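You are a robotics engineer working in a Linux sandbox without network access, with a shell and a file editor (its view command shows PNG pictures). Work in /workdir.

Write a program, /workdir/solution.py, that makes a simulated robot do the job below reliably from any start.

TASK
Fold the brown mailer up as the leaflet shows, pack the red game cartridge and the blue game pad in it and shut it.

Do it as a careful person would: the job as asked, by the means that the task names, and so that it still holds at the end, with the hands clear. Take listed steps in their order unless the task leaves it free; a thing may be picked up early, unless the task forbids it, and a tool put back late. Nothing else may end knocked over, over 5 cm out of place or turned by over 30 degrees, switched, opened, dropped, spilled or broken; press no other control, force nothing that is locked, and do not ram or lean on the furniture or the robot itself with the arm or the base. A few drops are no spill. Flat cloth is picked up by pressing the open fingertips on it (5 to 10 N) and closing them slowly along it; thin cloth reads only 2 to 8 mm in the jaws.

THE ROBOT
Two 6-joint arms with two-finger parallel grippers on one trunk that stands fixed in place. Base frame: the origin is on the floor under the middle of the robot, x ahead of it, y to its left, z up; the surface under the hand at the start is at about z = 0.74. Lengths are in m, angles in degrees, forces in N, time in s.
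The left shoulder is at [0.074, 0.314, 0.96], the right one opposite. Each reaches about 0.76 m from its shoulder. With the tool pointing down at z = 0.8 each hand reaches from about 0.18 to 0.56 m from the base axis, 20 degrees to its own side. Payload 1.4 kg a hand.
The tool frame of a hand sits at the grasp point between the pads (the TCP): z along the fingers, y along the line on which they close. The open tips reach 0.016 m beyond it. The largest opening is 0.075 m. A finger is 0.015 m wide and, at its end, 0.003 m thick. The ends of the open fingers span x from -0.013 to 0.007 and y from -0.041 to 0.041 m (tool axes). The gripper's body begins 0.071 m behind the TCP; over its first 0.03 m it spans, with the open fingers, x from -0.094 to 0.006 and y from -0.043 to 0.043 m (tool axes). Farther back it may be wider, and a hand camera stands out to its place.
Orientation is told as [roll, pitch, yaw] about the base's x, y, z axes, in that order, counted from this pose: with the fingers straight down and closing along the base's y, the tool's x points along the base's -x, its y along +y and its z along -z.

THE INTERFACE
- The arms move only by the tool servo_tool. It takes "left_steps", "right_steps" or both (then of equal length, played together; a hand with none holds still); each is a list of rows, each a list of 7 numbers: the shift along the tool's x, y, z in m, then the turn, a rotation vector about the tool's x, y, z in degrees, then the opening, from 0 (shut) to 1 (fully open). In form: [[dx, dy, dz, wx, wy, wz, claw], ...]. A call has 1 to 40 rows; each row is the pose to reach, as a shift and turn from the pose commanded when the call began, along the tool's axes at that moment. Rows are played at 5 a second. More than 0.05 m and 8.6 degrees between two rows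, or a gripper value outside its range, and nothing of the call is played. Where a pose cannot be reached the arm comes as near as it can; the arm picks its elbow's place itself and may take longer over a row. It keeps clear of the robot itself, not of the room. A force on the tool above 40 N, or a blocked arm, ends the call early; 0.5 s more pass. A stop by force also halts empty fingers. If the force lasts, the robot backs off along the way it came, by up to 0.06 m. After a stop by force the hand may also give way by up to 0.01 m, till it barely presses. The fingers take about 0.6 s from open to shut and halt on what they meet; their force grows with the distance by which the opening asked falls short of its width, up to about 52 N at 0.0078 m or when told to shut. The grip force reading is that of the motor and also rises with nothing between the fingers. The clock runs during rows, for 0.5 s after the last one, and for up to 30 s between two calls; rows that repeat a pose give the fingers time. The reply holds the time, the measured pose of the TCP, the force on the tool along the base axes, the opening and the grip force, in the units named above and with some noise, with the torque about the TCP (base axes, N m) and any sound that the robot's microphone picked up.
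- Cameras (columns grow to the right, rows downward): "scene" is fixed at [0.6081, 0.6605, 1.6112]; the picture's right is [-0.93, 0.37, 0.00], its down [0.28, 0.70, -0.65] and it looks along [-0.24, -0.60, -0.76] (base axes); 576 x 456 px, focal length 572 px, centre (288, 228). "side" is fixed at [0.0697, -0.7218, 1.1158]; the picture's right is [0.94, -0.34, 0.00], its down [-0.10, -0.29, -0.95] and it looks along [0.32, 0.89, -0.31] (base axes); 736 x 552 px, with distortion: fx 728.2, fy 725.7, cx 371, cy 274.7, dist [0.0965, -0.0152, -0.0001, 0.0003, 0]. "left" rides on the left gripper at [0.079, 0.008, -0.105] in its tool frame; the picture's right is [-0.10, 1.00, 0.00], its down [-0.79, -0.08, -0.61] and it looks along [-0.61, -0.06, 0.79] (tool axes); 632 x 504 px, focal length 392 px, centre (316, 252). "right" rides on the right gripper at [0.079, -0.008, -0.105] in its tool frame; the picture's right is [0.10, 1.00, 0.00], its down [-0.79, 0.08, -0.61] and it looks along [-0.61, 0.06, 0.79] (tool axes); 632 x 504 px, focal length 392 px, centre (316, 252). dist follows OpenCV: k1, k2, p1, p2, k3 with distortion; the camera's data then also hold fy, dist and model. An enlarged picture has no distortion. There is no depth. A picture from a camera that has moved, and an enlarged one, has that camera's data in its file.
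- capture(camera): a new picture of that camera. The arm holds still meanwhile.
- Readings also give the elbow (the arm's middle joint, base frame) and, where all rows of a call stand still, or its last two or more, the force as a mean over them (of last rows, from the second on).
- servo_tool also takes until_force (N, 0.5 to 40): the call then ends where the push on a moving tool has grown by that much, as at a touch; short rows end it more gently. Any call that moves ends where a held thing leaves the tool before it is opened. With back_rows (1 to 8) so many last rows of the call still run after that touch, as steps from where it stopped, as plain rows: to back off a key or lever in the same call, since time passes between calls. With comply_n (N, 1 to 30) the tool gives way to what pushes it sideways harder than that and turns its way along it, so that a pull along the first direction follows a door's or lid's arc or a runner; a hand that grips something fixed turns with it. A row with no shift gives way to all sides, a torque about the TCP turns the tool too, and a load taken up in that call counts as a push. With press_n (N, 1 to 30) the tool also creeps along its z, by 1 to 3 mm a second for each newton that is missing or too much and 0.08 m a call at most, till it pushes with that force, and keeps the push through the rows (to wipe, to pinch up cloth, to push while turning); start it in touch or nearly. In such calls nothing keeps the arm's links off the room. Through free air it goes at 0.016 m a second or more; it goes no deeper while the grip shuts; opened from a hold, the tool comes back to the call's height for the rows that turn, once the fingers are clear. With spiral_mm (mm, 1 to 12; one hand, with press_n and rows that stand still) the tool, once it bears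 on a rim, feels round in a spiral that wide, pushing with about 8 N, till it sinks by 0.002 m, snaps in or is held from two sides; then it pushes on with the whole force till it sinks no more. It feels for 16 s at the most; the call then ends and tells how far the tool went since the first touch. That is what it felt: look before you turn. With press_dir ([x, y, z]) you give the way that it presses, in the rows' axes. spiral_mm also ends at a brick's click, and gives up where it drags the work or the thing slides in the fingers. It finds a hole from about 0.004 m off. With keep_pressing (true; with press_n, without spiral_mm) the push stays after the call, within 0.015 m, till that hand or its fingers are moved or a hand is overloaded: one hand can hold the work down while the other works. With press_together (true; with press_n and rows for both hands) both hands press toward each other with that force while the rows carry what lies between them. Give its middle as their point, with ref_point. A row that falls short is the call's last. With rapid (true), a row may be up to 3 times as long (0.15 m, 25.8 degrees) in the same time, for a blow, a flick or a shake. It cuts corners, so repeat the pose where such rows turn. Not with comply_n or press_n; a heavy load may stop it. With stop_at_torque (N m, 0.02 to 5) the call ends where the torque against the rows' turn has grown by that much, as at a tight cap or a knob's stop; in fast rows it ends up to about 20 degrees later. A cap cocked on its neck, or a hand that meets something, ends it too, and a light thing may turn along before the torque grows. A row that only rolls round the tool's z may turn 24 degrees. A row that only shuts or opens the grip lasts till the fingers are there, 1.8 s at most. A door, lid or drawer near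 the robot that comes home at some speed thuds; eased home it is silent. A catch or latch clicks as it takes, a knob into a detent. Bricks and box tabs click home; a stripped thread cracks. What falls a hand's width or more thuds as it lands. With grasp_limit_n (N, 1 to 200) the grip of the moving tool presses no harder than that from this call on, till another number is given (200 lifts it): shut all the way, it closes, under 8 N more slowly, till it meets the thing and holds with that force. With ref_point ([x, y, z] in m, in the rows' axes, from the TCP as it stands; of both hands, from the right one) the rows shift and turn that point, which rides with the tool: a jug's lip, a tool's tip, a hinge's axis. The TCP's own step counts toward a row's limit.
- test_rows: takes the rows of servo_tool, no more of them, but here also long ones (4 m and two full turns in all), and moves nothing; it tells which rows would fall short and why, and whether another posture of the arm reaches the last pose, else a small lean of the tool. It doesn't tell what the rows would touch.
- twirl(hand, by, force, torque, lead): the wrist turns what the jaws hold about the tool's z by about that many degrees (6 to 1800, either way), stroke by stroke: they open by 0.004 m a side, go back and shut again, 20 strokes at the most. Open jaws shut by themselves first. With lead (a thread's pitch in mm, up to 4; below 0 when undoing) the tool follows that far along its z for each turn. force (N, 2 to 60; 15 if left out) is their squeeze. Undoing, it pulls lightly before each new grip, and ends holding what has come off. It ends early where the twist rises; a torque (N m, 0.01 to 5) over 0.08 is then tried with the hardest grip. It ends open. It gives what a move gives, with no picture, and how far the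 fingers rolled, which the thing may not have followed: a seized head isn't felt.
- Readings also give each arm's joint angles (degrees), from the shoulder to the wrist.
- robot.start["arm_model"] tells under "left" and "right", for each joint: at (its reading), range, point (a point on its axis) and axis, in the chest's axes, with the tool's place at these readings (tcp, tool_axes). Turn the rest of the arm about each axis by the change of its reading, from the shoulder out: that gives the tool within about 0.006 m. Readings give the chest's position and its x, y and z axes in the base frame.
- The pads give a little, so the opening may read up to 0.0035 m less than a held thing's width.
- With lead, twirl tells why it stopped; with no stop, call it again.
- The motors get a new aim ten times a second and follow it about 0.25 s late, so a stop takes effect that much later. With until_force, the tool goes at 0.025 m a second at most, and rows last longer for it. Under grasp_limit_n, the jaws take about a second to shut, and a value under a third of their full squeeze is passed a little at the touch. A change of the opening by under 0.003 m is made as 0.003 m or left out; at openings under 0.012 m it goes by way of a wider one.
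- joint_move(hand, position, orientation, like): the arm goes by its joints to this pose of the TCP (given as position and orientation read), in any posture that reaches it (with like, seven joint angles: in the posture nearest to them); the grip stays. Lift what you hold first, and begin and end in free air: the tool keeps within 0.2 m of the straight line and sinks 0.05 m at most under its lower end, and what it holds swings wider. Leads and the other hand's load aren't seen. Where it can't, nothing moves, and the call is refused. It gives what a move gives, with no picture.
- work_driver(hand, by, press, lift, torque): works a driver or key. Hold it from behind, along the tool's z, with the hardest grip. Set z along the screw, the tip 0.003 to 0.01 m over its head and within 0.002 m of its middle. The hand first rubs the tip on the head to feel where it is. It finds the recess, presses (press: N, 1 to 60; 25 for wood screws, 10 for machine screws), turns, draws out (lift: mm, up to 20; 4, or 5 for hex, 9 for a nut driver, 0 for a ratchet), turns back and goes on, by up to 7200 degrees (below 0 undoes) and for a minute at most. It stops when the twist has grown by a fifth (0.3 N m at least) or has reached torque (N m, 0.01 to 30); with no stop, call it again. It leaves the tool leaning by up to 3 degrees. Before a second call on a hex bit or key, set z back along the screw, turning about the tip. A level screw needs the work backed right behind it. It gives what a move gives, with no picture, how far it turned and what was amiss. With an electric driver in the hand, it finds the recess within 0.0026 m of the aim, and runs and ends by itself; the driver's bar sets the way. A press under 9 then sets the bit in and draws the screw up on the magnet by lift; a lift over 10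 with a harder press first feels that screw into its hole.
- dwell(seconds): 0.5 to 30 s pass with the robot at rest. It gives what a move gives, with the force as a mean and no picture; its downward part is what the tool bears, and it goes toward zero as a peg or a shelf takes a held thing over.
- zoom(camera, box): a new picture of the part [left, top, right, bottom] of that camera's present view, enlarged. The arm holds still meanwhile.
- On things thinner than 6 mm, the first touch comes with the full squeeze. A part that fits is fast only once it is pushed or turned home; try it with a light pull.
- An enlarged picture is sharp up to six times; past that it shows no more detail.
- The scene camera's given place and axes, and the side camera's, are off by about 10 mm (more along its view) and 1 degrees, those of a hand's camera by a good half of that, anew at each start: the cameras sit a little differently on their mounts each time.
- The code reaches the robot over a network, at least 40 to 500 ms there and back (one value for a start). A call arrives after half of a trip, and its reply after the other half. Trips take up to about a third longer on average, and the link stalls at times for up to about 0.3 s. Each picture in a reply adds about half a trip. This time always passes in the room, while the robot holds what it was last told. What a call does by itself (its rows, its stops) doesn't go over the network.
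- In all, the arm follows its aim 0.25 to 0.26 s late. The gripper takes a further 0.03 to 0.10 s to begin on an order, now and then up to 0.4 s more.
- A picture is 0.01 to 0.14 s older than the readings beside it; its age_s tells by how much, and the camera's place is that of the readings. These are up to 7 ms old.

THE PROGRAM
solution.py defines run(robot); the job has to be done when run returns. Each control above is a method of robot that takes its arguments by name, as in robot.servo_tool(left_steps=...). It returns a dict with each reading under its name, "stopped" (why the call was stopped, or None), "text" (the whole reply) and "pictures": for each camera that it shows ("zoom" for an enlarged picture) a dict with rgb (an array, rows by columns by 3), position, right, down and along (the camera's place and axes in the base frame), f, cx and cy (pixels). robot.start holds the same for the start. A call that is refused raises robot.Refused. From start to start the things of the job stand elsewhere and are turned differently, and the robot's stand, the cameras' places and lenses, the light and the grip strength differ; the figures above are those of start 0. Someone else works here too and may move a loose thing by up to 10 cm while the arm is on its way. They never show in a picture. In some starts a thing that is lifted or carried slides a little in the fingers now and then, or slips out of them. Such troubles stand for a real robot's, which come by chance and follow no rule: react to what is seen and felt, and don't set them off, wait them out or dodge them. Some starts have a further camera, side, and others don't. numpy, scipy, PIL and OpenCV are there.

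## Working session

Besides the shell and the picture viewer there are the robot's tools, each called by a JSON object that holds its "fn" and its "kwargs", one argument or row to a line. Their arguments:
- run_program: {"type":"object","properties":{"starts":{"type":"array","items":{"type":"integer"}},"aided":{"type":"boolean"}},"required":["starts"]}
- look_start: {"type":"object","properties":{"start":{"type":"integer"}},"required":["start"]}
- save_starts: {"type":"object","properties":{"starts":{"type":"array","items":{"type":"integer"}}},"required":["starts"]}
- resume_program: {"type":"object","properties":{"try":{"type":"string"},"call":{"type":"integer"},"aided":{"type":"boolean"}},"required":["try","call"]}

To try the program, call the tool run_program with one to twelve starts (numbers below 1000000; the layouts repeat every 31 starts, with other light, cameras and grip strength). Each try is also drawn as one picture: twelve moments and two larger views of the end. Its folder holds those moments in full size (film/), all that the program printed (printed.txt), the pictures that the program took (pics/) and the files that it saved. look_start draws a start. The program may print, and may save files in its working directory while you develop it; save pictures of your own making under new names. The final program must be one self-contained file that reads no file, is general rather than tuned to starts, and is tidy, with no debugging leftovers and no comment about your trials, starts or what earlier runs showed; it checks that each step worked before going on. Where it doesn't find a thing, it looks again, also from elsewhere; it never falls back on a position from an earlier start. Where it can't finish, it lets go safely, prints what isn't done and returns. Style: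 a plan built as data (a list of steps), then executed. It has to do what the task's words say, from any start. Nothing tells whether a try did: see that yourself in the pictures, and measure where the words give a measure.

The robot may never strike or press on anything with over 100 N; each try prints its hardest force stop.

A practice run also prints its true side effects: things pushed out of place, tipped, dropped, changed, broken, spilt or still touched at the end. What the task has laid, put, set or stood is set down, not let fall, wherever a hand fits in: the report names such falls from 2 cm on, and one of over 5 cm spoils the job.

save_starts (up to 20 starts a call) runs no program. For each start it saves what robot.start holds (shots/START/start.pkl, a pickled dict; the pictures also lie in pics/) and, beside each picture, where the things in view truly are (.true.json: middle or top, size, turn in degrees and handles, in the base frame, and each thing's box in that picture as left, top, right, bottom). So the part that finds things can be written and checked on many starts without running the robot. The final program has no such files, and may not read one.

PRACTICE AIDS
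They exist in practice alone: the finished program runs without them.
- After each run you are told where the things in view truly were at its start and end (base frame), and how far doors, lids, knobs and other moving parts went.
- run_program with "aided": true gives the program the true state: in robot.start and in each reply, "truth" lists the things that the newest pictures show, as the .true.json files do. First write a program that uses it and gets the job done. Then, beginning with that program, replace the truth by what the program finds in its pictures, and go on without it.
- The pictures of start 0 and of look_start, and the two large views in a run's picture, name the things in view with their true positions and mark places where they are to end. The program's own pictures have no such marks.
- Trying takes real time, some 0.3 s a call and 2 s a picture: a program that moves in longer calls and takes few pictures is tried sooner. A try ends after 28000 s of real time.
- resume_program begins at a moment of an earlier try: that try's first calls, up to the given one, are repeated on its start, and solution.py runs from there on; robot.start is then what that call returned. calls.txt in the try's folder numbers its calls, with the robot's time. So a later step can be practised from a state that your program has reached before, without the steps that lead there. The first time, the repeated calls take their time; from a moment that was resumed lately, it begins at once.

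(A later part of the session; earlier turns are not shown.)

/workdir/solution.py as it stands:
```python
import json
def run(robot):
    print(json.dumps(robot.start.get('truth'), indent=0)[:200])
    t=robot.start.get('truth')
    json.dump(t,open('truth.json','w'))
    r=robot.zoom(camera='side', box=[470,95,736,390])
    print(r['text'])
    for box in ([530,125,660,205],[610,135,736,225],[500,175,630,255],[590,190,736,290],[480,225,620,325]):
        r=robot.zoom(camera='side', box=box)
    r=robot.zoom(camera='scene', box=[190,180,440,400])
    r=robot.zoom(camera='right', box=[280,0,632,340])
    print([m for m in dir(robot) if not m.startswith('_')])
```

{"fn": "run_program", "kwargs": {
  "starts": [0],
  "aided": true
}}

```text
start 0: the program ran to its end; ended at 1 s after 8 calls; force stops 0; side effects: none; picture: runs/003_start0/film.png
truly, at the start (base frame, m): brown mailer middle [0.307, 0.098, 0.741], turned -77.0 degrees; red game cartridge middle [0.547, 0.276, 0.748], turned -61.0 degrees; brown mailer inside top [0.311, 0.098, 0.743], turned -77.0 degrees; blue game pad middle [0.434, -0.257, 0.748], turned 16.0 degrees; brown mailer right front ear middle [0.254, -0.018, 0.741], turned to -0.0 degrees (shut 90.0, open 0.0); brown mailer right inner wall middle [0.345, -0.074, 0.741], turned to -0.0 degrees (shut 90.0, open 0.0); brown mailer right wall top middle [0.338, -0.044, 0.741], turned to -0.0 degrees (shut 90.0, open 0.0); brown mailer right outer wall middle [0.331, -0.012, 0.741], turned to -0.0 degrees (shut 90.0, open 0.0); brown mailer front wall middle [0.231, 0.081, 0.741], turned to 0.0 degrees (shut 90.0, open 0.0); brown mailer right back ear middle [0.404, 0.016, 0.741], turned to 0.0 degrees (shut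 90.0, open 0.0); folded yellow t-shirt middle [0.486, 0.775, 0.771], turned -89.0 degrees; folded yellow t-shirt middle [0.478, 0.767, 0.75], turned -91.0 degrees; brown mailer back wall middle [0.383, 0.115, 0.741], turned to -0.0 degrees (shut 90.0, open 0.0); brown mailer right lid wing middle [0.478, 0.041, 0.741], turned to 0.0 degrees (shut 90.0, open 0.0); brown mailer left inner wall middle [0.268, 0.27, 0.741], turned to -0.0 degrees (shut 90.0, open 0.0); brown mailer left front ear middle [0.21, 0.18, 0.741], turned to -0.0 degrees (shut 90.0, open 0.0)
truly, at the end (base frame, m): brown mailer middle [0.307, 0.098, 0.741], turned -77.0 degrees; red game cartridge middle [0.547, 0.276, 0.748], turned -61.0 degrees; brown mailer inside top [0.311, 0.098, 0.743], turned -77.0 degrees; blue game pad middle [0.434, -0.257, 0.748], turned 16.0 degrees; brown mailer right front ear middle [0.254, -0.018, 0.741], turned to -0.0 degrees (shut 90.0, open 0.0); brown mailer right inner wall middle [0.345, -0.074, 0.741], turned to -0.0 degrees (shut 90.0, open 0.0); brown mailer right wall top middle [0.338, -0.044, 0.741], turned to -0.0 degrees (shut 90.0, open 0.0); brown mailer right outer wall middle [0.331, -0.012, 0.741], turned to -0.0 degrees (shut 90.0, open 0.0); brown mailer front wall middle [0.231, 0.081, 0.741], turned to 0.0 degrees (shut 90.0, open 0.0); brown mailer right back ear middle [0.404, 0.016, 0.741], turned to 0.0 degrees (shut 90.0, open 0.0); folded yellow t-shirt middle [0.486, 0.775, 0.771], turned -89.0 degrees; folded yellow t-shirt middle [0.478, 0.767, 0.75], turned -91.0 degrees; brown mailer back wall middle [0.383, 0.115, 0.741], turned to -0.0 degrees (shut 90.0, open 0.0); brown mailer right lid wing middle [0.478, 0.041,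 0.741], turned to 0.0 degrees (shut 90.0, open 0.0); brown mailer left inner wall middle [0.268, 0.27, 0.741], turned to -0.0 degrees (shut 90.0, open 0.0); brown mailer left front ear middle [0.21, 0.18, 0.741], turned to -0.0 degrees (shut 90.0, open 0.0)
truly, parts that move: brown mailer right front ear turns from 90 (shut) to 0 (open) degrees: -0 at the start, -0 to -0 on the way, -0 at the end; brown mailer right inner wall turns from 90 (shut) to 0 (open) degrees: -0 at the start, -0 to -0 on the way, -0 at the end; brown mailer right wall top turns from 90 (shut) to 0 (open) degrees: -0 at the start, -0 to -0 on the way, -0 at the end; brown mailer right outer wall turns from 90 (shut) to 0 (open) degrees: -0 at the start, -0 to -0 on the way, -0 at the end; brown mailer front wall turns from 90 (shut) to 0 (open) degrees: 0 at the start, 0 to 0 on the way, 0 at the end; brown mailer right back ear turns from 90 (shut) to 0 (open) degrees: 0 at the start, 0 to 0 on the way, 0 at the end; brown mailer back wall turns from 90 (shut) to 0 (open) degrees: -0 at the start, -0 to -0 on the way, -0 at the end; brown mailer right lid wing turns from 90 (shut) to 0 (open) degrees: 0 at the start, 0 to 0 on the way, 0 at the end
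[
{
"name": "brown mailer",
"centre": [
0.307,
0.098,
0.741
],
"size": [
0.166,
0.098,
0.003
],
"yaw": -77.0,
"tilt": 0,
"foot_top_z": [
0.74,
0.743
]
},
{
"name": "red game cartridge",
"centre": [
0.
1.87 times; it has an f, cx and cy of its own
['Refused', 'start']
```

```bash
cd /workdir; ls -R runs/003_start0 | head -60; cat runs/003_start0/calls.txt; python3 -c "
import json
for t in json.load(open('runs/003_start0/truth.json')): print(t['name'])"
```

```text
runs/003_start0:
calls.txt
film
film.png
pics
printed.txt
solution.py
truth.json

runs/003_start0/film:
00_0s.png
01_0s.png
02_0s.png
03_0s.png
04_0s.png
05_0s.png
06_1s.png
07_1s.png
08_1s.png
09_1s.png
10_1s.png
11_1s.png

runs/003_start0/pics:
000_left.json
000_left.png
000_right.json
000_right.png
000_scene.json
000_scene.png
000_side.json
000_side.png
001_zoom.json
001_zoom.png
002_zoom.json
002_zoom.png
003_zoom.json
003_zoom.png
004_zoom.json
004_zoom.png
005_zoom.json
005_zoom.png
006_zoom.json
006_zoom.png
007_zoom.json
007_zoom.png
008_zoom.json
008_zoom.png
1 0.1 s zoom
2 0.2 s zoom
3 0.3 s zoom
4 0.4 s zoom
5 0.5 s zoom
6 0.6 s zoom
7 0.7 s zoom
8 0.8 s zoom
brown mailer
red game cartridge
brown mailer inside
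blue game pad
brown mailer right front ear
brown mailer right inner wall
brown mailer right wall top
brown mailer right outer wall
brown mailer front wall
brown mailer right back ear
folded yellow t-shirt
folded yellow t-shirt
brown mailer back wall
brown mailer right lid wing
brown mailer left inner wall
brown mailer left front ear
```

View /workdir/runs/003_start0/pics/001_zoom.png

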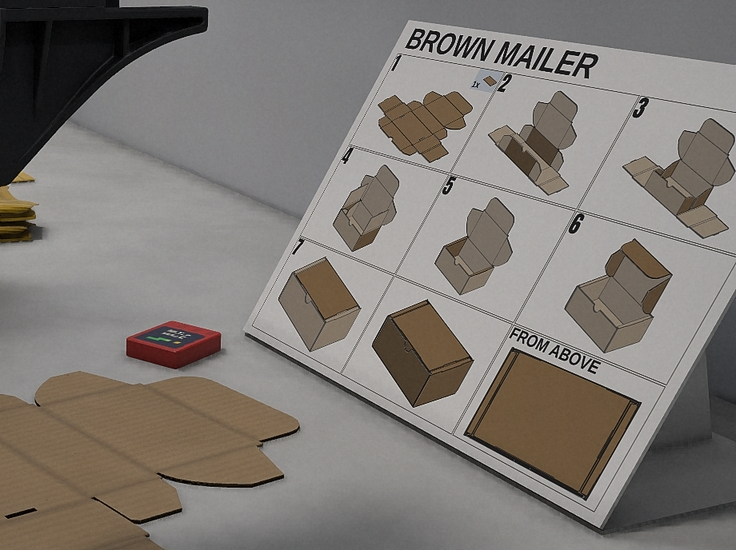

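View /workdir/runs/003_start0/pics/002_zoom.png

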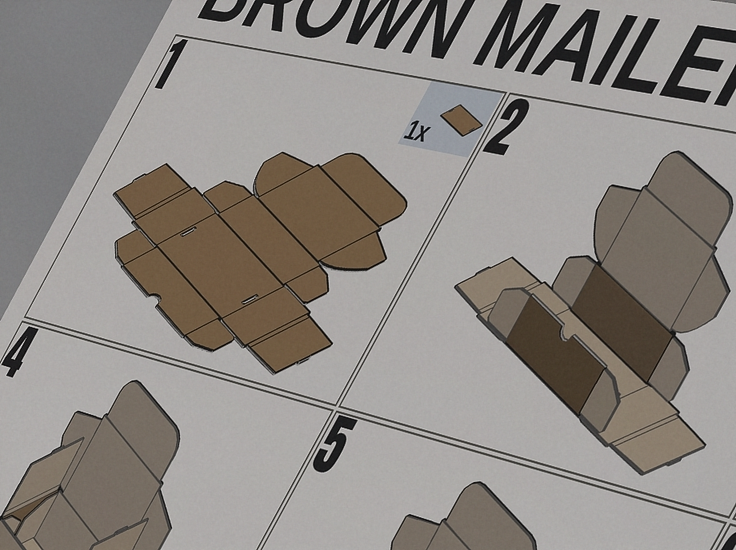

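View /workdir/runs/003_start0/pics/008_zoom.png

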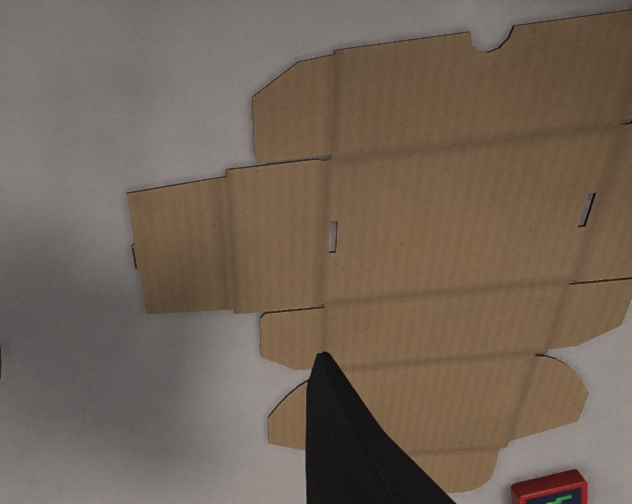

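View /workdir/runs/003_start0/film.png

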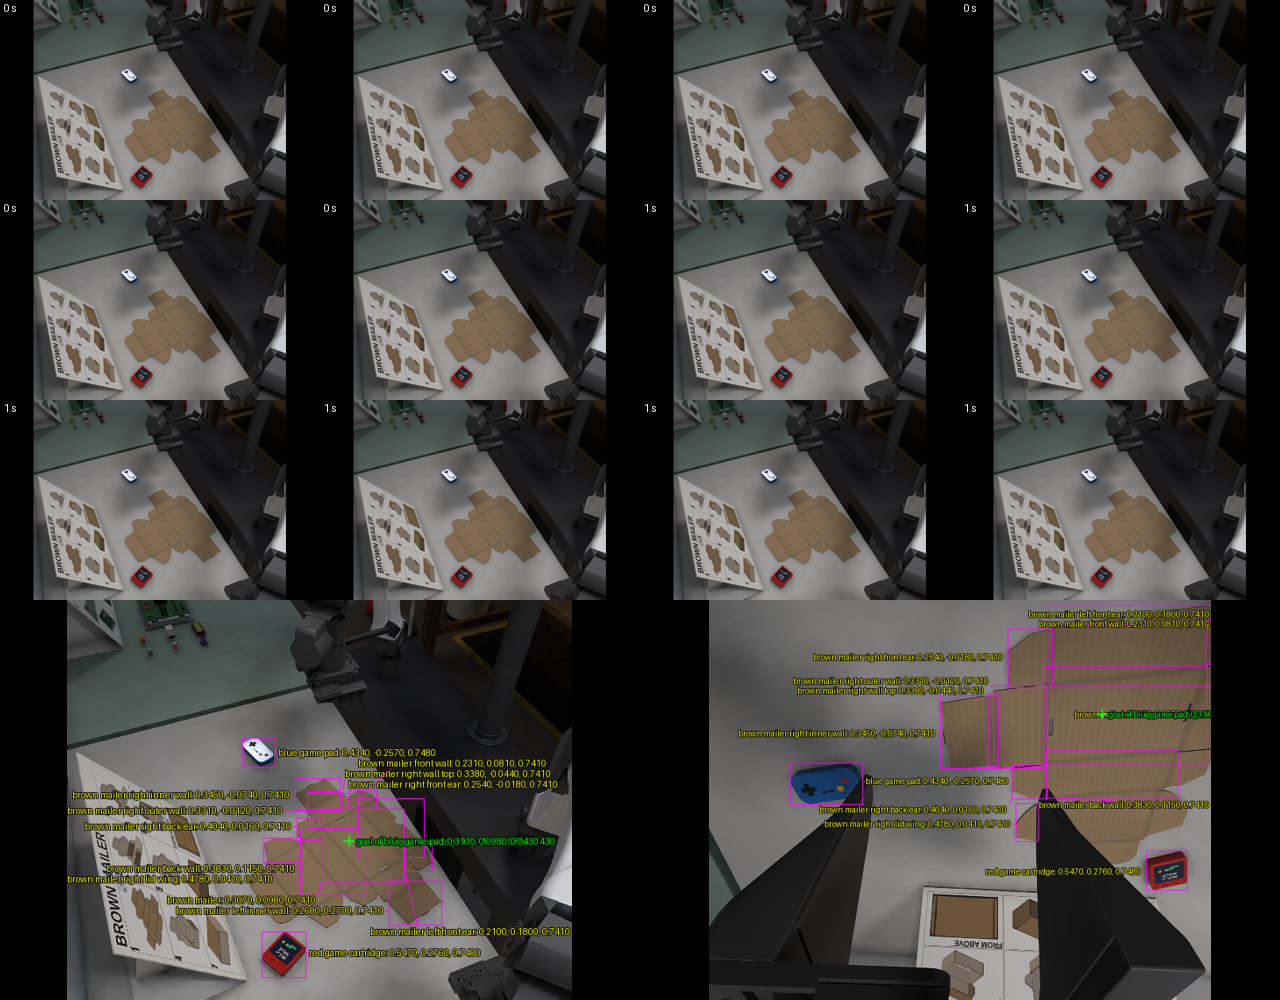

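```bash
cd /workdir; python3 -c "
from PIL import Image
ims=[Image.open(f'runs/003_start0/pics/00{i}_zoom.png') for i in (3,4,5,6)]
M=Image.new('RGB',(736*2,552*2))
for i,im in enumerate(ims): M.paste(im,((i%2)*736,(i//2)*552))
M.save('pics/leaf.png')
"
python3 -c "
import json,glob,numpy as np
res={}
for s in range(31):
    th={}
    for f in glob.glob(f'shots/{s}/pics/*.true.json'):
        for t in json.load(open(f))['things']:
            th[t['name']]=t
    m=th['brown mailer']; c=np.array(m['centre']); 
    # refine yaw
    a=np.radians(m['yaw']); R=np.array([[np.cos(a),-np.sin(a),0],[np.sin(a),np.cos(a),0],[0,0,1]])
    for n,t in th.items():
        if n.startswith('brown mailer '):
            for k in ('centre','pivot','top'):
                if k in t: res.setdefault((n,k),[]).append(R.T@(np.array(t[k])-c))
            if 'axis' in t: res.setdefault((n,'axis'),[]).append(R.T@np.array(t['axis']))
            if 'handles' in t: res.setdefault((n,'handle'),[]).append(R.T@(np.array(t['handles'][0])-c))
            if 'shut_open' in t: res.setdefault((n,'so'),[]).append(np.array(t['shut_open']+[0])/1000)
for k in sorted(res): 
    v=np.array(res[k]); print(k, len(v), np.round(v.mean(0)*(1000 if k[1]!='axis' else 1),1), np.round(v.std(0)*1000,1))
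"
```

```text
('brown mailer back wall', 'axis') 23 [1. 0. 0.] [2.9 6.1 0. ]
('brown mailer back wall', 'centre') 23 [ 0. 78.  0.] [0.7 0.5 0. ]
('brown mailer back wall', 'pivot') 23 [ 0. 49.  0.] [0.5 0.4 0. ]
('brown mailer back wall', 'so') 23 [90.  0.  0.] [0. 0. 0.]
('brown mailer front wall', 'axis') 21 [-1.  0.  0.] [2.9 6.  0. ]
('brown mailer front wall', 'centre') 21 [  0.  -77.6   0. ] [0.6 0.4 0. ]
('brown mailer front wall', 'pivot') 21 [ -0. -49.   0.] [0.5 0.4 0. ]
('brown mailer front wall', 'so') 21 [90.  0.  0.] [0. 0. 0.]
('brown mailer inside', 'top') 31 [0.  3.9 2. ] [0.4 0.4 0. ]
('brown mailer left back ear', 'axis') 18 [0. 1. 0.] [6.3 2.9 0. ]
('brown mailer left back ear', 'centre') 18 [-101.3   76.5    0. ] [0.5 0.8 0. ]
('brown mailer left back ear', 'handle') 18 [-116.9   72.7    0. ] [0.6 0.7 0. ]
('brown mailer left back ear', 'pivot') 18 [-79.9  78.8   0. ] [0.5 0.7 0. ]
('brown mailer left back ear', 'so') 18 [90.  0.  0.] [0. 0. 0.]
('brown mailer left front ear', 'axis') 22 [-0.  1.  0.] [6.2 2.9 0. ]
('brown mailer left front ear', 'centre') 22 [-101.2  -76.6    0. ] [0.5 0.7 0. ]
('brown mailer left front ear', 'handle') 22 [-116.8  -72.8    0. ] [0.5 0.9 0. ]
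('brown mailer left front ear', 'pivot') 22 [-79.8 -78.7   0. ] [0.5 0.6 0. ]
('brown mailer left front ear', 'so') 22 [90.  0.  0.] [0. 0. 0.]
('brown mailer left inner wall', 'axis') 20 [0. 1. 0.] [6.6 3.1 0. ]
('brown mailer left inner wall', 'centre') 20 [-176.3   -0.2    0. ] [0.4 1.2 0. ]
('brown mailer left inner wall', 'handle') 20 [-197.1   -0.2    0. ] [0.4 1.3 0. ]
('brown mailer left inner wall', 'pivot') 20 [-1.479e+02 -1.000e-01  0.000e+00] [0.5 1.  0. ]
('brown mailer left inner wall', 'so') 20 [90.  0.  0.] [0. 0. 0.]
('brown mailer left lid wing', 'axis') 16 [-0.  1.  0.] [6.  3.2 0. ]
('brown mailer left lid wing', 'centre') 16 [-92.9 154.3   0. ] [0.8 0.6 0. ]
('brown mailer left lid wing', 'handle') 16 [-113.1  163.9    0. ] [0.9 0.7 0. ]
('brown mailer left lid wing', 'pivot') 16 [-72.  152.7   0. ] [0.9 0.6 0. ]
('brown mailer left lid wing', 'so') 16 [90.  0.  0.] [0. 0. 0.]
('brown mailer left outer wall', 'axis') 20 [-0.  1.  0.] [6.4 2.7 0. ]
('brown mailer left outer wall', 'centre') 20 [-112.4   -0.2    0. ] [0.4 0.8 0. ]
('brown mailer left outer wall', 'pivot') 20 [-83.2  -0.1   0. ] [0.4 0.5 0. ]
('brown mailer left outer wall', 'so') 20 [90.  0.  0.] [0. 0. 0.]
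('brown mailer left wall top', 'axis') 17 [-0.  1.  0.] [6.7 3.  0. ]
('brown mailer left wall top', 'centre') 17 [-1.448e+02 -1.000e-01  0.000e+00] [0.4 1.  0. ]
('brown mailer left wall top', 'pivot') 17 [-141.3   -0.3    0. ] [0.4 1.  0. ]
('brown mailer left wall top', 'so') 17 [90.  0.  0.] [0. 0. 0.]
('brown mailer lid', 'axis') 17 [1. 0. 0.] [2.9 5.5 0. ]
('brown mailer lid', 'centre') 17 [ -0.  154.4   0. ] [0.9 0.4 0. ]
('brown mailer lid', 'pivot') 17 [ -0. 107.   0.] [0.6 0.3 0. ]
('brown mailer lid', 'so') 17 [90.  0.  0.] [0. 0. 0.]
('brown mailer right back ear', 'axis') 24 [ 0. -1.  0.] [6.  2.9 0. ]
('brown mailer right back ear', 'centre') 24 [101.1  76.5   0. ] [0.5 0.6 0. ]
('brown mailer right back ear', 'handle') 24 [116.9  72.8   0. ] [0.6 0.7 0. ]
('brown mailer right back ear', 'pivot') 24 [79.9 78.7  0. ] [0.6 0.5 0. ]
('brown mailer right back ear', 'so') 24 [90.  0.  0.] [0. 0. 0.]
('brown mailer right front ear', 'axis') 21 [ 0. -1.  0.] [6. 3. 0.]
('brown mailer right front ear', 'centre') 21 [101.3 -76.4   0. ] [0.5 0.7 0. ]
('brown mailer right front ear', 'handle') 21 [117.  -72.7   0. ] [0.6 0.7 0. ]
('brown mailer right front ear', 'pivot') 21 [ 80.  -78.7   0. ] [0.7 0.6 0. ]
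('brown mailer right front ear', 'so') 21 [90.  0.  0.] [0. 0. 0.]
('brown mailer right inner wall', 'axis') 20 [-0. -1.  0.] [5.8 2.8 0. ]
('brown mailer right inner wall', 'centre') 20 [176.4  -0.2   0. ] [0.3 1.  0. ]
('brown mailer right inner wall', 'handle') 20 [ 1.973e+02 -1.000e-01  0.000e+00] [0.4 1.  0. ]
('brown mailer right inner wall', 'pivot') 20 [ 1.481e+02 -1.000e-01  0.000e+00] [0.5 0.9 0. ]
('brown mailer right inner wall', 'so') 20 [90.  0.  0.] [0. 0. 0.]
('brown mailer right lid wing', 'axis') 15 [ 0. -1.  0.] [4.9 3.2 0. ]
('brown mailer right lid wing', 'centre') 15 [ 93.1 154.4   0. ] [0.8 0.6 0. ]
('brown mailer right lid wing', 'handle') 15 [113.1 163.9   0. ] [0.7 0.6 0. ]
('brown mailer right lid wing', 'pivot') 15 [ 72.1 152.7   0. ] [0.7 0.5 0. ]
('brown mailer right lid wing', 'so') 15 [90.  0.  0.] [0. 0. 0.]
('brown mailer right outer wall', 'axis') 21 [ 0. -1.  0.] [6.3 3.1 0. ]
('brown mailer right outer wall', 'centre') 21 [1.126e+02 1.000e-01 0.000e+00] [0.5 0.7 0. ]
('brown mailer right outer wall', 'pivot') 21 [83.4  0.   0. ] [0.5 0.6 0. ]
('brown mailer right outer wall', 'so') 21 [90.  0.  0.] [0. 0. 0.]
('brown mailer right wall top', 'axis') 21 [-0. -1.  0.] [5.8 3.  0. ]
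('brown mailer right wall top', 'centre') 21 [ 1.448e+02 -1.000e-01  0.000e+00] [0.5 0.9 0. ]
('brown mailer right wall top', 'pivot') 21 [ 1.413e+02 -1.000e-01  0.000e+00] [0.4 0.9 0. ]
('brown mailer right wall top', 'so') 21 [90.  0.  0.] [0. 0. 0.]
('brown mailer tuck flap', 'axis') 11 [1. 0. 0.] [3.2 5.  0. ]
('brown mailer tuck flap', 'centre') 11 [2.00e-01 2.27e+02 0.00e+00] [0.9 0.5 0. ]
('brown mailer tuck flap', 'handle') 11 [  0.3 244.8   0. ] [1.  0.4 0. ]
('brown mailer tuck flap', 'pivot') 11 [ -0.  201.4   0. ] [1.  0.4 0. ]
('brown mailer tuck flap', 'so') 11 [90.  0.  0.] [0. 0. 0.]
```

View /workdir/pics/leaf.png

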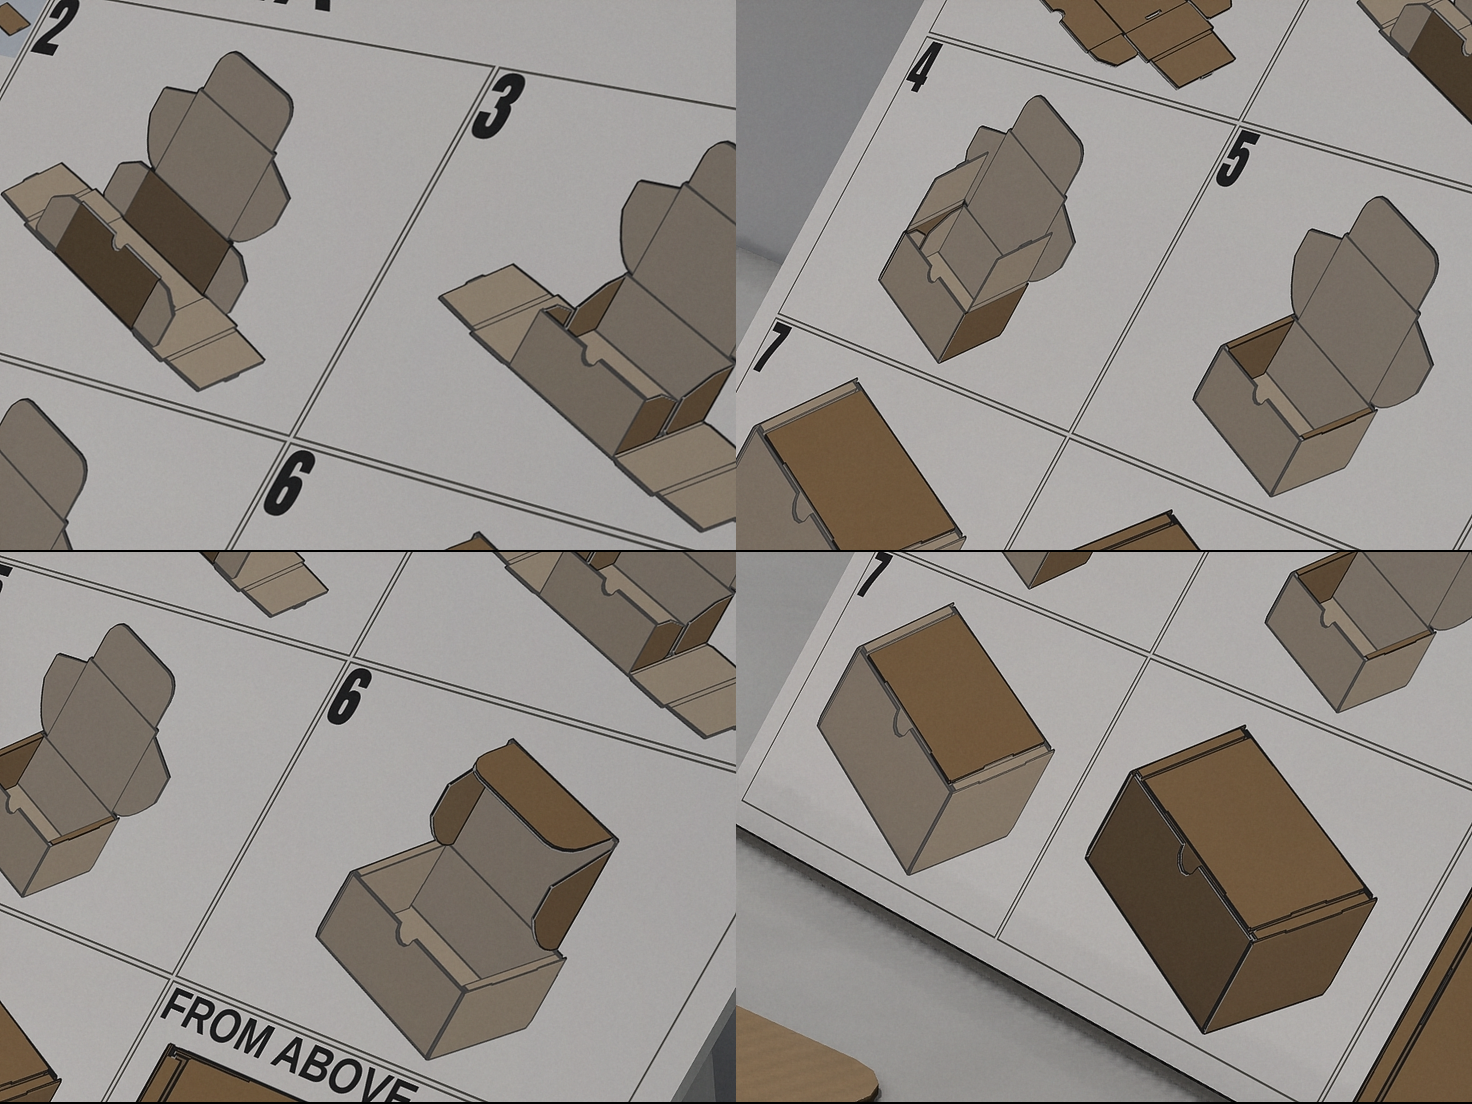

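```bash
mkdir -p /workdir/dev; cd /workdir; python3 -c "
import numpy,scipy,cv2,PIL; print(numpy.__version__,scipy.__version__,cv2.__version__,PIL.__version__)
try:
    import matplotlib; print('mpl')
except Exception as e: print(e)
"; which gcc g++ cc; cat > dev/lib0.py <<'E'
import json, pickle
import numpy as np
from scipy.spatial.transform import Rotation as Rot
np.set_printoptions(precision=4, suppress=True, linewidth=160)
R0=np.diag([-1.,1,-1])
def rpy(r,p,y): return Rot.from_euler('xyz',[r,p,y],degrees=True).as_matrix()@R0
def T(p,R):
    M=np.eye(4); M[:3,:3]=R; M[:3,3]=p; return M
def pose(p,r=0,pi=0,y=0): return T(p,rpy(r,pi,y))
def rv(v): return Rot.from_rotvec(np.radians(v)).as_matrix()
def inv(M):
    N=np.eye(4); N[:3,:3]=M[:3,:3].T; N[:3,3]=-M[:3,:3].T@M[:3,3]; return N
def interp(A,B,t):
    w=Rot.from_matrix(A[:3,:3].T@B[:3,:3]).as_rotvec()
    return T(A[:3,3]*(1-t)+B[:3,3]*t, A[:3,:3]@Rot.from_rotvec(w*t).as_matrix())
def dist(A,B):
    return np.linalg.norm(A[:3,3]-B[:3,3]), np.degrees(Rot.from_matrix(A[:3,:3].T@B[:3,:3]).magnitude())
class Bot:
    def __init__(s,robot):
        s.r=robot; s.last=robot.start; s.cmd={}; s.claw={}; s.log=[]
        for h in ('left','right'):
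            s.cmd[h]=s.meas(h); s.claw[h]=min(1,robot.start[h+'_opening']/0.075)
    def meas(s,h):
        return T(s.last[h+'_position'],rpy(*s.last[h+'_orientation']))
    def path(s,h,poses,step=0.03,ang=7):
        out=[]; A=s.cmd[h]
        for B in poses:
            d,a=dist(A,B); n=max(1,int(np.ceil(max(d/step,a/ang))))
            out+=[interp(A,B,(i+1)/n) for i in range(n)]; A=B
        return out
    def rows(s,h,ps,claw):
        I=inv(s.cmd[h]); out=[]
        for i,P in enumerate(ps):
            D=I@P; c=claw[i] if hasattr(claw,'__len__') else claw
            out.append([*map(float,D[:3,3]),*map(float,np.degrees(Rot.from_matrix(D[:3,:3]).as_rotvec())),float(c)])
        return out
    def play(s,paths,claw={},**kw):
        n=max(len(p) for p in paths.values())
        paths={h:list(p)+[p[-1]]*(n-len(p)) for h,p in paths.items()}
        for k in range(0,n,40):
            args={}
            for h,p in paths.items():
                s.claw[h]=claw.get(h,s.claw[h])
                args[h+'_steps']=s.rows(h,p[k:k+40],s.claw[h])
            s.last=s.r.servo_tool(**args,**kw)
            for h,p in paths.items(): s.cmd[h]=p[k:k+40][-1]
            if s.last['stopped']:
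                print('STOPPED',s.last['stopped'])
                for h in paths: s.cmd[h]=s.meas(h)
                break
        return s.last
    def go(s,h,*poses,claw=None,step=0.03,ang=7,hold=0,**kw):
        p=s.path(h,poses,step,ang); p+=[p[-1]]*hold
        return s.play({h:p},{} if claw is None else {h:claw},**kw)
    def show(s,h,tag=''):
        M=s.meas(h); C=s.cmd[h]; l=s.last
        print(tag,h,'t',l['time_s'],'pos',M[:3,3],'err mm',np.round((M[:3,3]-C[:3,3])*1000,1),'rot',np.round(np.degrees(Rot.from_matrix(M[:3,:3]@C[:3,:3].T).as_rotvec()),1),'F',l[h+'_contact_force'],'open',l[h+'_opening'],l[h+'_gripper_force'])
    def snap(s,cam,box=None):
        r=s.r.capture(camera=cam) if box is None else s.r.zoom(camera=cam,box=box)
        return r
def angles(r):
    return {t['name'][13:]:t['now'] for t in r.get('truth',[]) if 'now' in t}
def thing(r,n):
    for t in r.get('truth',[]):
        if t['name']==n: return t
E
cat > dev/e1.py <<'E'
def run(robot):
    b=Bot(robot)
    r=b.go('right',pose([0.30,-0.25,0.90]))
    print(r.keys(), r['pictures'].keys()); print(r['text']); b.show('right')
    r=b.snap('side'); print(r.keys()); print(r['text'])
    r=b.snap('right')
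    for y,c in ((0,0),(-20,0),(70,0),(70,1),(-20,1),(-110,0)):
        r=b.go('right',pose([0.25,-0.20,0.88],0,0,y),claw=c,hold=3); b.show('right'); print(r['right_joint angles'])
        p=robot.start['pictures']['side']
        v=np.array(r['right_position'])+[0,0,0.08]-np.array(p['position'])
        u=p['f']*v@p['right']/(v@p['along'])+p['cx']; w=p['f']*v@p['down']/(v@p['along'])+p['cy']
        b.snap('side',[max(0,u-200),max(0,w-150),u+200,w+150])
        b.snap('right')
    print(robot.test_rows(right_steps=[[0.3,0,0,0,0,0,1],[0.3,0,0,0,60,0,1]])['text'])
E
cat dev/lib0.py dev/e1.py > solution.py
```

```text
2.3.5 1.16.1 4.12.0 12.3.0
No module named 'matplotlib'
which: no gcc in (/usr/local/sbin:/usr/local/bin:/usr/sbin:/usr/bin:/sbin:/bin)
which: no g++ in (/usr/local/sbin:/usr/local/bin:/usr/sbin:/usr/bin:/sbin:/bin)
which: no cc in (/usr/local/sbin:/usr/local/bin:/usr/sbin:/usr/bin:/sbin:/bin)
```

{"fn": "run_program", "kwargs": {
  "starts": [0],
  "aided": true
}}

```text
start 0: the program ran to its end; ended at 20 s after 22 calls; force stops 0; side effects: none; picture: runs/004_start0/film.png
truly, at the start (base frame, m): brown mailer middle [0.307, 0.098, 0.741], turned -77.0 degrees; red game cartridge middle [0.547, 0.276, 0.748], turned -61.0 degrees; brown mailer inside top [0.311, 0.098, 0.743], turned -77.0 degrees; blue game pad middle [0.434, -0.257, 0.748], turned 16.0 degrees; brown mailer right front ear middle [0.254, -0.018, 0.741], turned to -0.0 degrees (shut 90.0, open 0.0); brown mailer right inner wall middle [0.345, -0.074, 0.741], turned to -0.0 degrees (shut 90.0, open 0.0); brown mailer right wall top middle [0.338, -0.044, 0.741], turned to -0.0 degrees (shut 90.0, open 0.0); brown mailer right outer wall middle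 [0.331, -0.012, 0.741], turned to -0.0 degrees (shut 90.0, open 0.0); brown mailer front wall middle [0.231, 0.081, 0.741], turned to 0.0 degrees (shut 90.0, open 0.0); brown mailer right back ear middle [0.404, 0.016, 0.741], turned to 0.0 degrees (shut 90.0, open 0.0); folded yellow t-shirt middle [0.486, 0.775, 0.771], turned -89.0 degrees; folded yellow t-shirt middle [0.478, 0.767, 0.75], turned -91.0 degrees; brown mailer back wall middle [0.383, 0.115, 0.741], turned to -0.0 degrees (shut 90.0, open 0.0); brown mailer right lid wing middle [0.478, 0.041, 0.741], turned to 0.0 degrees (shut 90.0, open 0.0); brown mailer left inner wall middle [0.268, 0.27, 0.741], turned to -0.0 degrees (shut 90.0, open 0.0); brown mailer left front ear middle [0.21, 0.18, 0.741], turned to -0.0 degrees (shut 90.0, open 0.0)
truly, at the end (base frame, m): brown mailer middle [0.307, 0.098, 0.741], turned -77.0 degrees; red game cartridge middle [0.547, 0.276, 0.748], turned -61.0 degrees; brown mailer inside top [0.311, 0.098, 0.743], turned -77.0 degrees; blue game pad middle [0.434, -0.257, 0.748], turned 16.0 degrees; brown mailer right inner wall middle [0.345, -0.074, 0.741], turned to -0.0 degrees (shut 90.0, open 0.0); brown mailer right wall top middle [0.338, -0.044, 0.741], turned to -0.0 degrees (shut 90.0, open 0.0); brown mailer right front ear middle [0.254, -0.018, 0.741], turned to -0.0 degrees (shut 90.0, open 0.0); brown mailer right outer wall middle [0.331, -0.012, 0.741], turned to -0.0 degrees (shut 90.0, open 0.0); brown mailer right back ear middle [0.404, 0.016, 0.741], turned to 0.0 degrees (shut 90.0, open 0.0); brown mailer front wall middle [0.231, 0.081, 0.741], turned to 0.0 degrees (shut 90.0, open 0.0); folded yellow t-shirt middle [0.486, 0.775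, 0.771], turned -89.0 degrees; folded yellow t-shirt middle [0.478, 0.767, 0.75], turned -91.0 degrees; brown mailer right lid wing middle [0.478, 0.041, 0.741], turned to 0.0 degrees (shut 90.0, open 0.0); brown mailer left inner wall middle [0.268, 0.27, 0.741], turned to -0.0 degrees (shut 90.0, open 0.0); brown mailer back wall middle [0.383, 0.115, 0.741], turned to -0.0 degrees (shut 90.0, open 0.0); brown mailer left wall top middle [0.275, 0.239, 0.741], turned to -0.0 degrees (shut 90.0, open 0.0)
truly, parts that move: brown mailer right front ear turns from 90 (shut) to 0 (open) degrees: -0 at the start, -0 to -0 on the way, -0 at the end; brown mailer right inner wall turns from 90 (shut) to 0 (open) degrees: -0 at the start, -0 to -0 on the way, -0 at the end; brown mailer right wall top turns from 90 (shut) to 0 (open) degrees: -0 at the start, -0 to -0 on the way, -0 at the end; brown mailer right outer wall turns from 90 (shut) to 0 (open) degrees: -0 at the start, -0 to -0 on the way, -0 at the end; brown mailer front wall turns from 90 (shut) to 0 (open) degrees: 0 at the start, 0 to 0 on the way, 0 at the end; brown mailer right back ear turns from 90 (shut) to 0 (open) degrees: 0 at the start, 0 to 0 on the way, 0 at the end; brown mailer back wall turns from 90 (shut) to 0 (open) degrees: -0 at the start, -0 to -0 on the way, -0 at the end; brown mailer right lid wing turns from 90 (shut) to 0 (open) degrees: 0 at the start, 0 to 0 on the way, 0 at the end
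', 'left_contact_force', 'left_ft_torque', 'left_opening', 'left_gripper_force', 'left_joint angles', 'left_elbow', 'right_position', 'right_orientation', 'right_contact_force', 'right_ft_torque', 'right_opening', 'right_gripper_force', 'right_joint angles', 'right_elbow', "right joints allow a turn about the tool's z of", 'chest position', 'chest axes', 'truth', 'pictures']) dict_keys([])
time_s: 2.0
left_position: [0.2887, 0.5685, 0.9539]
left_orientation: [0.6, 0.0, 0.0]
left_contact_force: [-0.1, 0.5, 0.9]
left_ft_torque: [0.0, 0.0, 0.0]
left_opening: 0.075
left_gripper_force: 0.0
left_joint angles: [-44.4, 24.3, 0.0, 80.9, 74.3, 90.4, -44.4]
left_elbow: [0.1519, 0.3899, 1.2009]
right_position: [0.3009, -0.2494, 0.9021]
right_orientation: [0.0, -0.2, 0.0]
right_contact_force: [0.0, -0.7, -0.1]
right_ft_torque: [-0.01, -0.02, 0.01]
right_opening: 0.075
right_gripper_force: 0.0
right_joint angles: [10.1, 6.3, 0.0, 115.8, 57.6, 90.1, 10.1]
right_elbow: [0.108, -0.291, 1.2222]
right joints allow a turn about the tool's z of: [110.0, -130.0]
chest position: [0.0, 0.0, 0.9599]
chest axes: [[1.0, 0.0, 0.0], [0.0, 1.0, 0.0], [0.0, 0.0, 1.0]]
 right t 2.0 pos [ 0.3009 -0.2494  0.9021] err mm [0.9 0.6 2.1] rot [-0.  -0.2  0. ] F [0.0, -0.7, -0.1] open 0.075 0.0
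dict_keys(['stopped', 'text', 'taken', 'truth', 'pictures'])
taken
 right t 4.0 pos [ 0.2488 -0.1994  0.8791] err mm [-1.2  0.6 -0.9] rot [-0.1  0.3  0. ] F [-0.4, -0.2, 0.0] open 0.0 40.6
[23.3, 1.2, 0.0, 127.1, 52.0, 90.0, 23.3]
 right t 6.0 pos [ 0.2505 -0.1994  0.8797] err mm [ 0.5  0.6 -0.3] rot [-0.   0.2  0.3] F [-0.2, 0.2, -0.4] open 0.0 39.9
[20.3, -0.4, 0.0, 128.5, 52.0, 89.9, 40.0]
 right t 9.9 pos [ 0.2515 -0.1998  0.881 ] err mm [1.5 0.2 1. ] rot [ 0.1  0.1 -0.3] F [0.7, -0.7, 0.5] open 0.0 40.3
[34.3, 0.0, 0.0, 127.8, 52.2, 89.9, -35.4]
 right t 12.3 pos [ 0.251  -0.2004  0.8808] err mm [ 1.  -0.4  0.8] rot [ 0.   0.1 -0.1] F [0.3, -0.3, 0.6] open 0.075 0.0
[34.3, -0.1, 0.0, 127.9, 52.2, 89.9, -35.6]
 right t 16.3 pos [ 0.2504 -0.1997  0.8804] err mm [0.4 0.3 0.4] rot [0.  0.  0.4] F [0.2, 0.1, -0.1] open 0.075 0.1
[20.2, -0.6, 0.0, 128.5, 52.1, 90.0, 39.9]
 right t 19.6 pos [ 0.2517 -0.2014  0.8803] err mm [ 1.7 -1.4  0.3] rot [ 0.  -0.3  9.1] F [0.5, -0.8, 1.4] open 0.0 34.5
[16.9, -13.8, 0.0, 139.9, 53.6, 90.1, 117.8]
right hand would fall short: row 1, 2 (row 1: joint 6 at its end (1 is at the shoulder); short by 0.298 m and 0.0 degrees; no clear posture reaches the last pose from here)
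```

```bash
cd /workdir; cat > dev/mont.py <<'E'
import sys,glob
from PIL import Image, ImageDraw
def mont(files,out,cols=3,W=480,crop=None):
    ims=[Image.open(f).convert('RGB') for f in files]
    if crop: ims=[im.crop(crop) for im in ims]
    H=max(int(W*im.height/im.width) for im in ims)
    M=Image.new('RGB',(W*cols,H*((len(ims)+cols-1)//cols)))
    for i,(im,f) in enumerate(zip(ims,files)):
        t=im.resize((W,int(W*im.height/im.width)),Image.LANCZOS); ImageDraw.Draw(t).text((3,3),f.split('/')[-1][:-4],fill=(255,255,0))
        M.paste(t,((i%cols)*W,(i//cols)*H))
    M.save(out)
if __name__=='__main__':
    mont(sys.argv[3:],'/workdir/pics/m.png',int(sys.argv[1]),int(sys.argv[2]))
E
ls runs/004_start0/pics/*.png; python3 - <<'E'
import glob,numpy as np
from PIL import Image
import sys; sys.path.insert(0,'dev')
from mont import mont
fs=sorted(glob.glob('runs/004_start0/pics/*zoom.png'))
for i,f in enumerate(fs):
    a=np.array(Image.open(f))/255.; Image.fromarray((a**0.55*255).astype('u1')).save(f'/tmp/z{i}.png')
mont([f'/tmp/z{i}.png' for i in range(6)],'pics/m.png',3,600)
E
```

```text
runs/004_start0/pics/000_left.png
runs/004_start0/pics/000_right.png
runs/004_start0/pics/000_scene.png
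runs/004_start0/pics/000_side.png
runs/004_start0/pics/002_side.png
runs/004_start0/pics/003_right.png
runs/004_start0/pics/005_zoom.png
runs/004_start0/pics/006_right.png
runs/004_start0/pics/009_zoom.png
runs/004_start0/pics/010_right.png
runs/004_start0/pics/012_zoom.png
runs/004_start0/pics/013_right.png
runs/004_start0/pics/016_zoom.png
runs/004_start0/pics/017_right.png
runs/004_start0/pics/019_zoom.png
runs/004_start0/pics/020_right.png
runs/004_start0/pics/023_zoom.png
runs/004_start0/pics/024_right.png
```

View /workdir/pics/m.png

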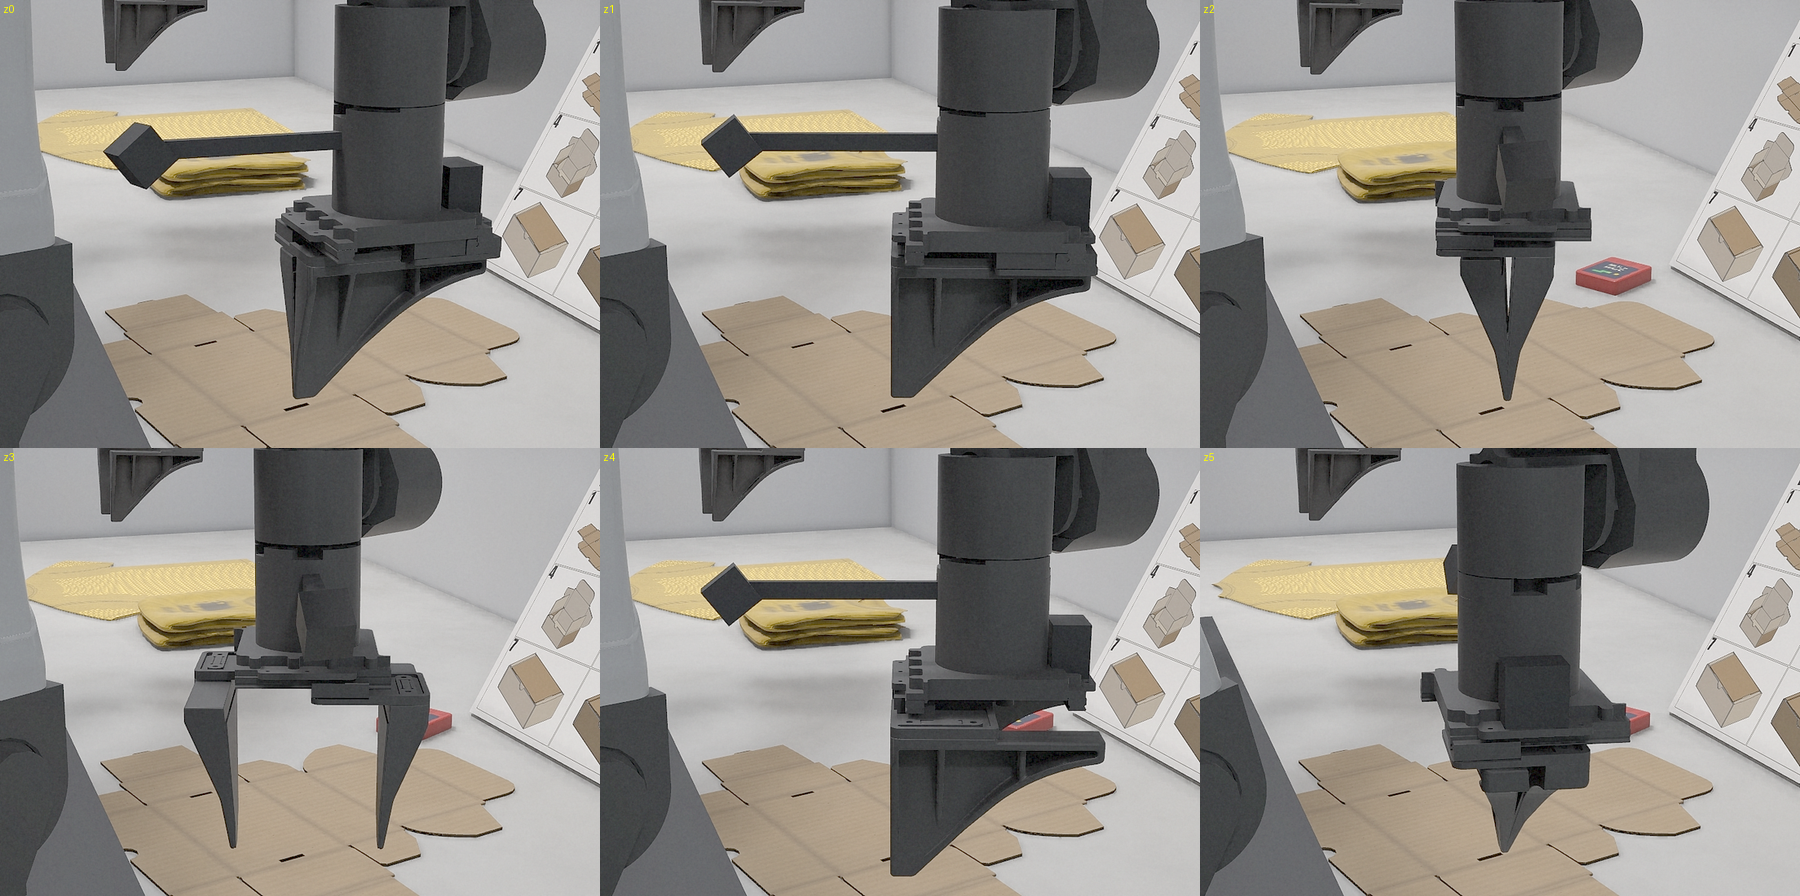

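```bash
cd /workdir; cat > dev/rect.py <<'E'
import json,numpy as np,cv2
from PIL import Image
def load(f):
    c=json.load(open(f[:-4]+'.json')); c['rgb']=np.array(Image.open(f).convert('RGB')); return c
def proj(c,P):
    v=P-np.array(c['position']); x=v@np.array(c['right']); y=v@np.array(c['down']); z=v@np.array(c['along'])
    x=x/z; y=y/z
    if 'dist' in c:
        k1,k2,p1,p2,k3=c['dist']; r2=x*x+y*y; g=1+k1*r2+k2*r2**2+k3*r2**3
        x,y=x*g+2*p1*x*y+p2*(r2+2*x*x), y*g+p1*(r2+2*y*y)+2*p2*x*y
    return np.stack([c['f']*x+c['cx'],c.get('fy',c['f'])*y+c['cy']],-1)
def rect(c,O,U,V,ur,vr,s,grid=10,gamma=0.55):
    us=np.arange(ur[0]*s,ur[1]*s)/s; vs=np.arange(vr[0]*s,vr[1]*s)/s
    P=O+us[None,:,None]*U/1000+vs[:,None,None]*V/1000
    uv=proj(c,P).astype('f4')-0.5
    im=cv2.remap(c['rgb'],uv[...,0],uv[...,1],cv2.INTER_CUBIC)
    im=((im/255.)**gamma*255).astype('u1')
    if grid:
        o=im.copy()
        for u in range(ur[0],ur[1]):
            if u%grid==0: cv2.line(o,(int((u-ur[0])*s),0),(int((u-ur[0])*s),im.shape[0]),(255,0,0) if u%50==0 else (0,200,255),1)
        for v in range(vr[0],vr[1]):
            if v%grid==0: cv2.line(o,(0,int((v-vr[0])*s)),(im.shape[1],int((v-vr[0])*s)),(255,0,0) if v%50==0 else (0,200,255),1)
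        im=cv2.addWeighted(im,0.7,o,0.3,0)
        for u in range(ur[0],ur[1]):
            if u%50==0: cv2.putText(im,str(u),(int((u-ur[0])*s)+2,12),0,0.45,(255,255,0),1)
        for v in range(vr[0],vr[1]):
            if v%50==0: cv2.putText(im,str(v),(2,int((v-vr[0])*s)-2),0,0.45,(255,255,0),1)
    return im
E
python3 - <<'E'
import sys; sys.path.insert(0,'dev')
from rect import *; from lib0 import *
O=np.array([0.2505,-0.1994,0.8797]); R=rpy(0,0,-20)
a=rect(load('runs/004_start0/pics/009_zoom.png'),O-R[:,1]*0.008,R[:,0],R[:,2],(-130,110),(-190,30),4)
R=rpy(0,0,70)
b=rect(load('runs/004_start0/pics/016_zoom.png'),O+R[:,0]*0.006,R[:,1],R[:,2],(-80,80),(-190,30),4)
Image.fromarray(np.hstack([a,b])).save('pics/m.png')
E
```

```text
(no output)
```

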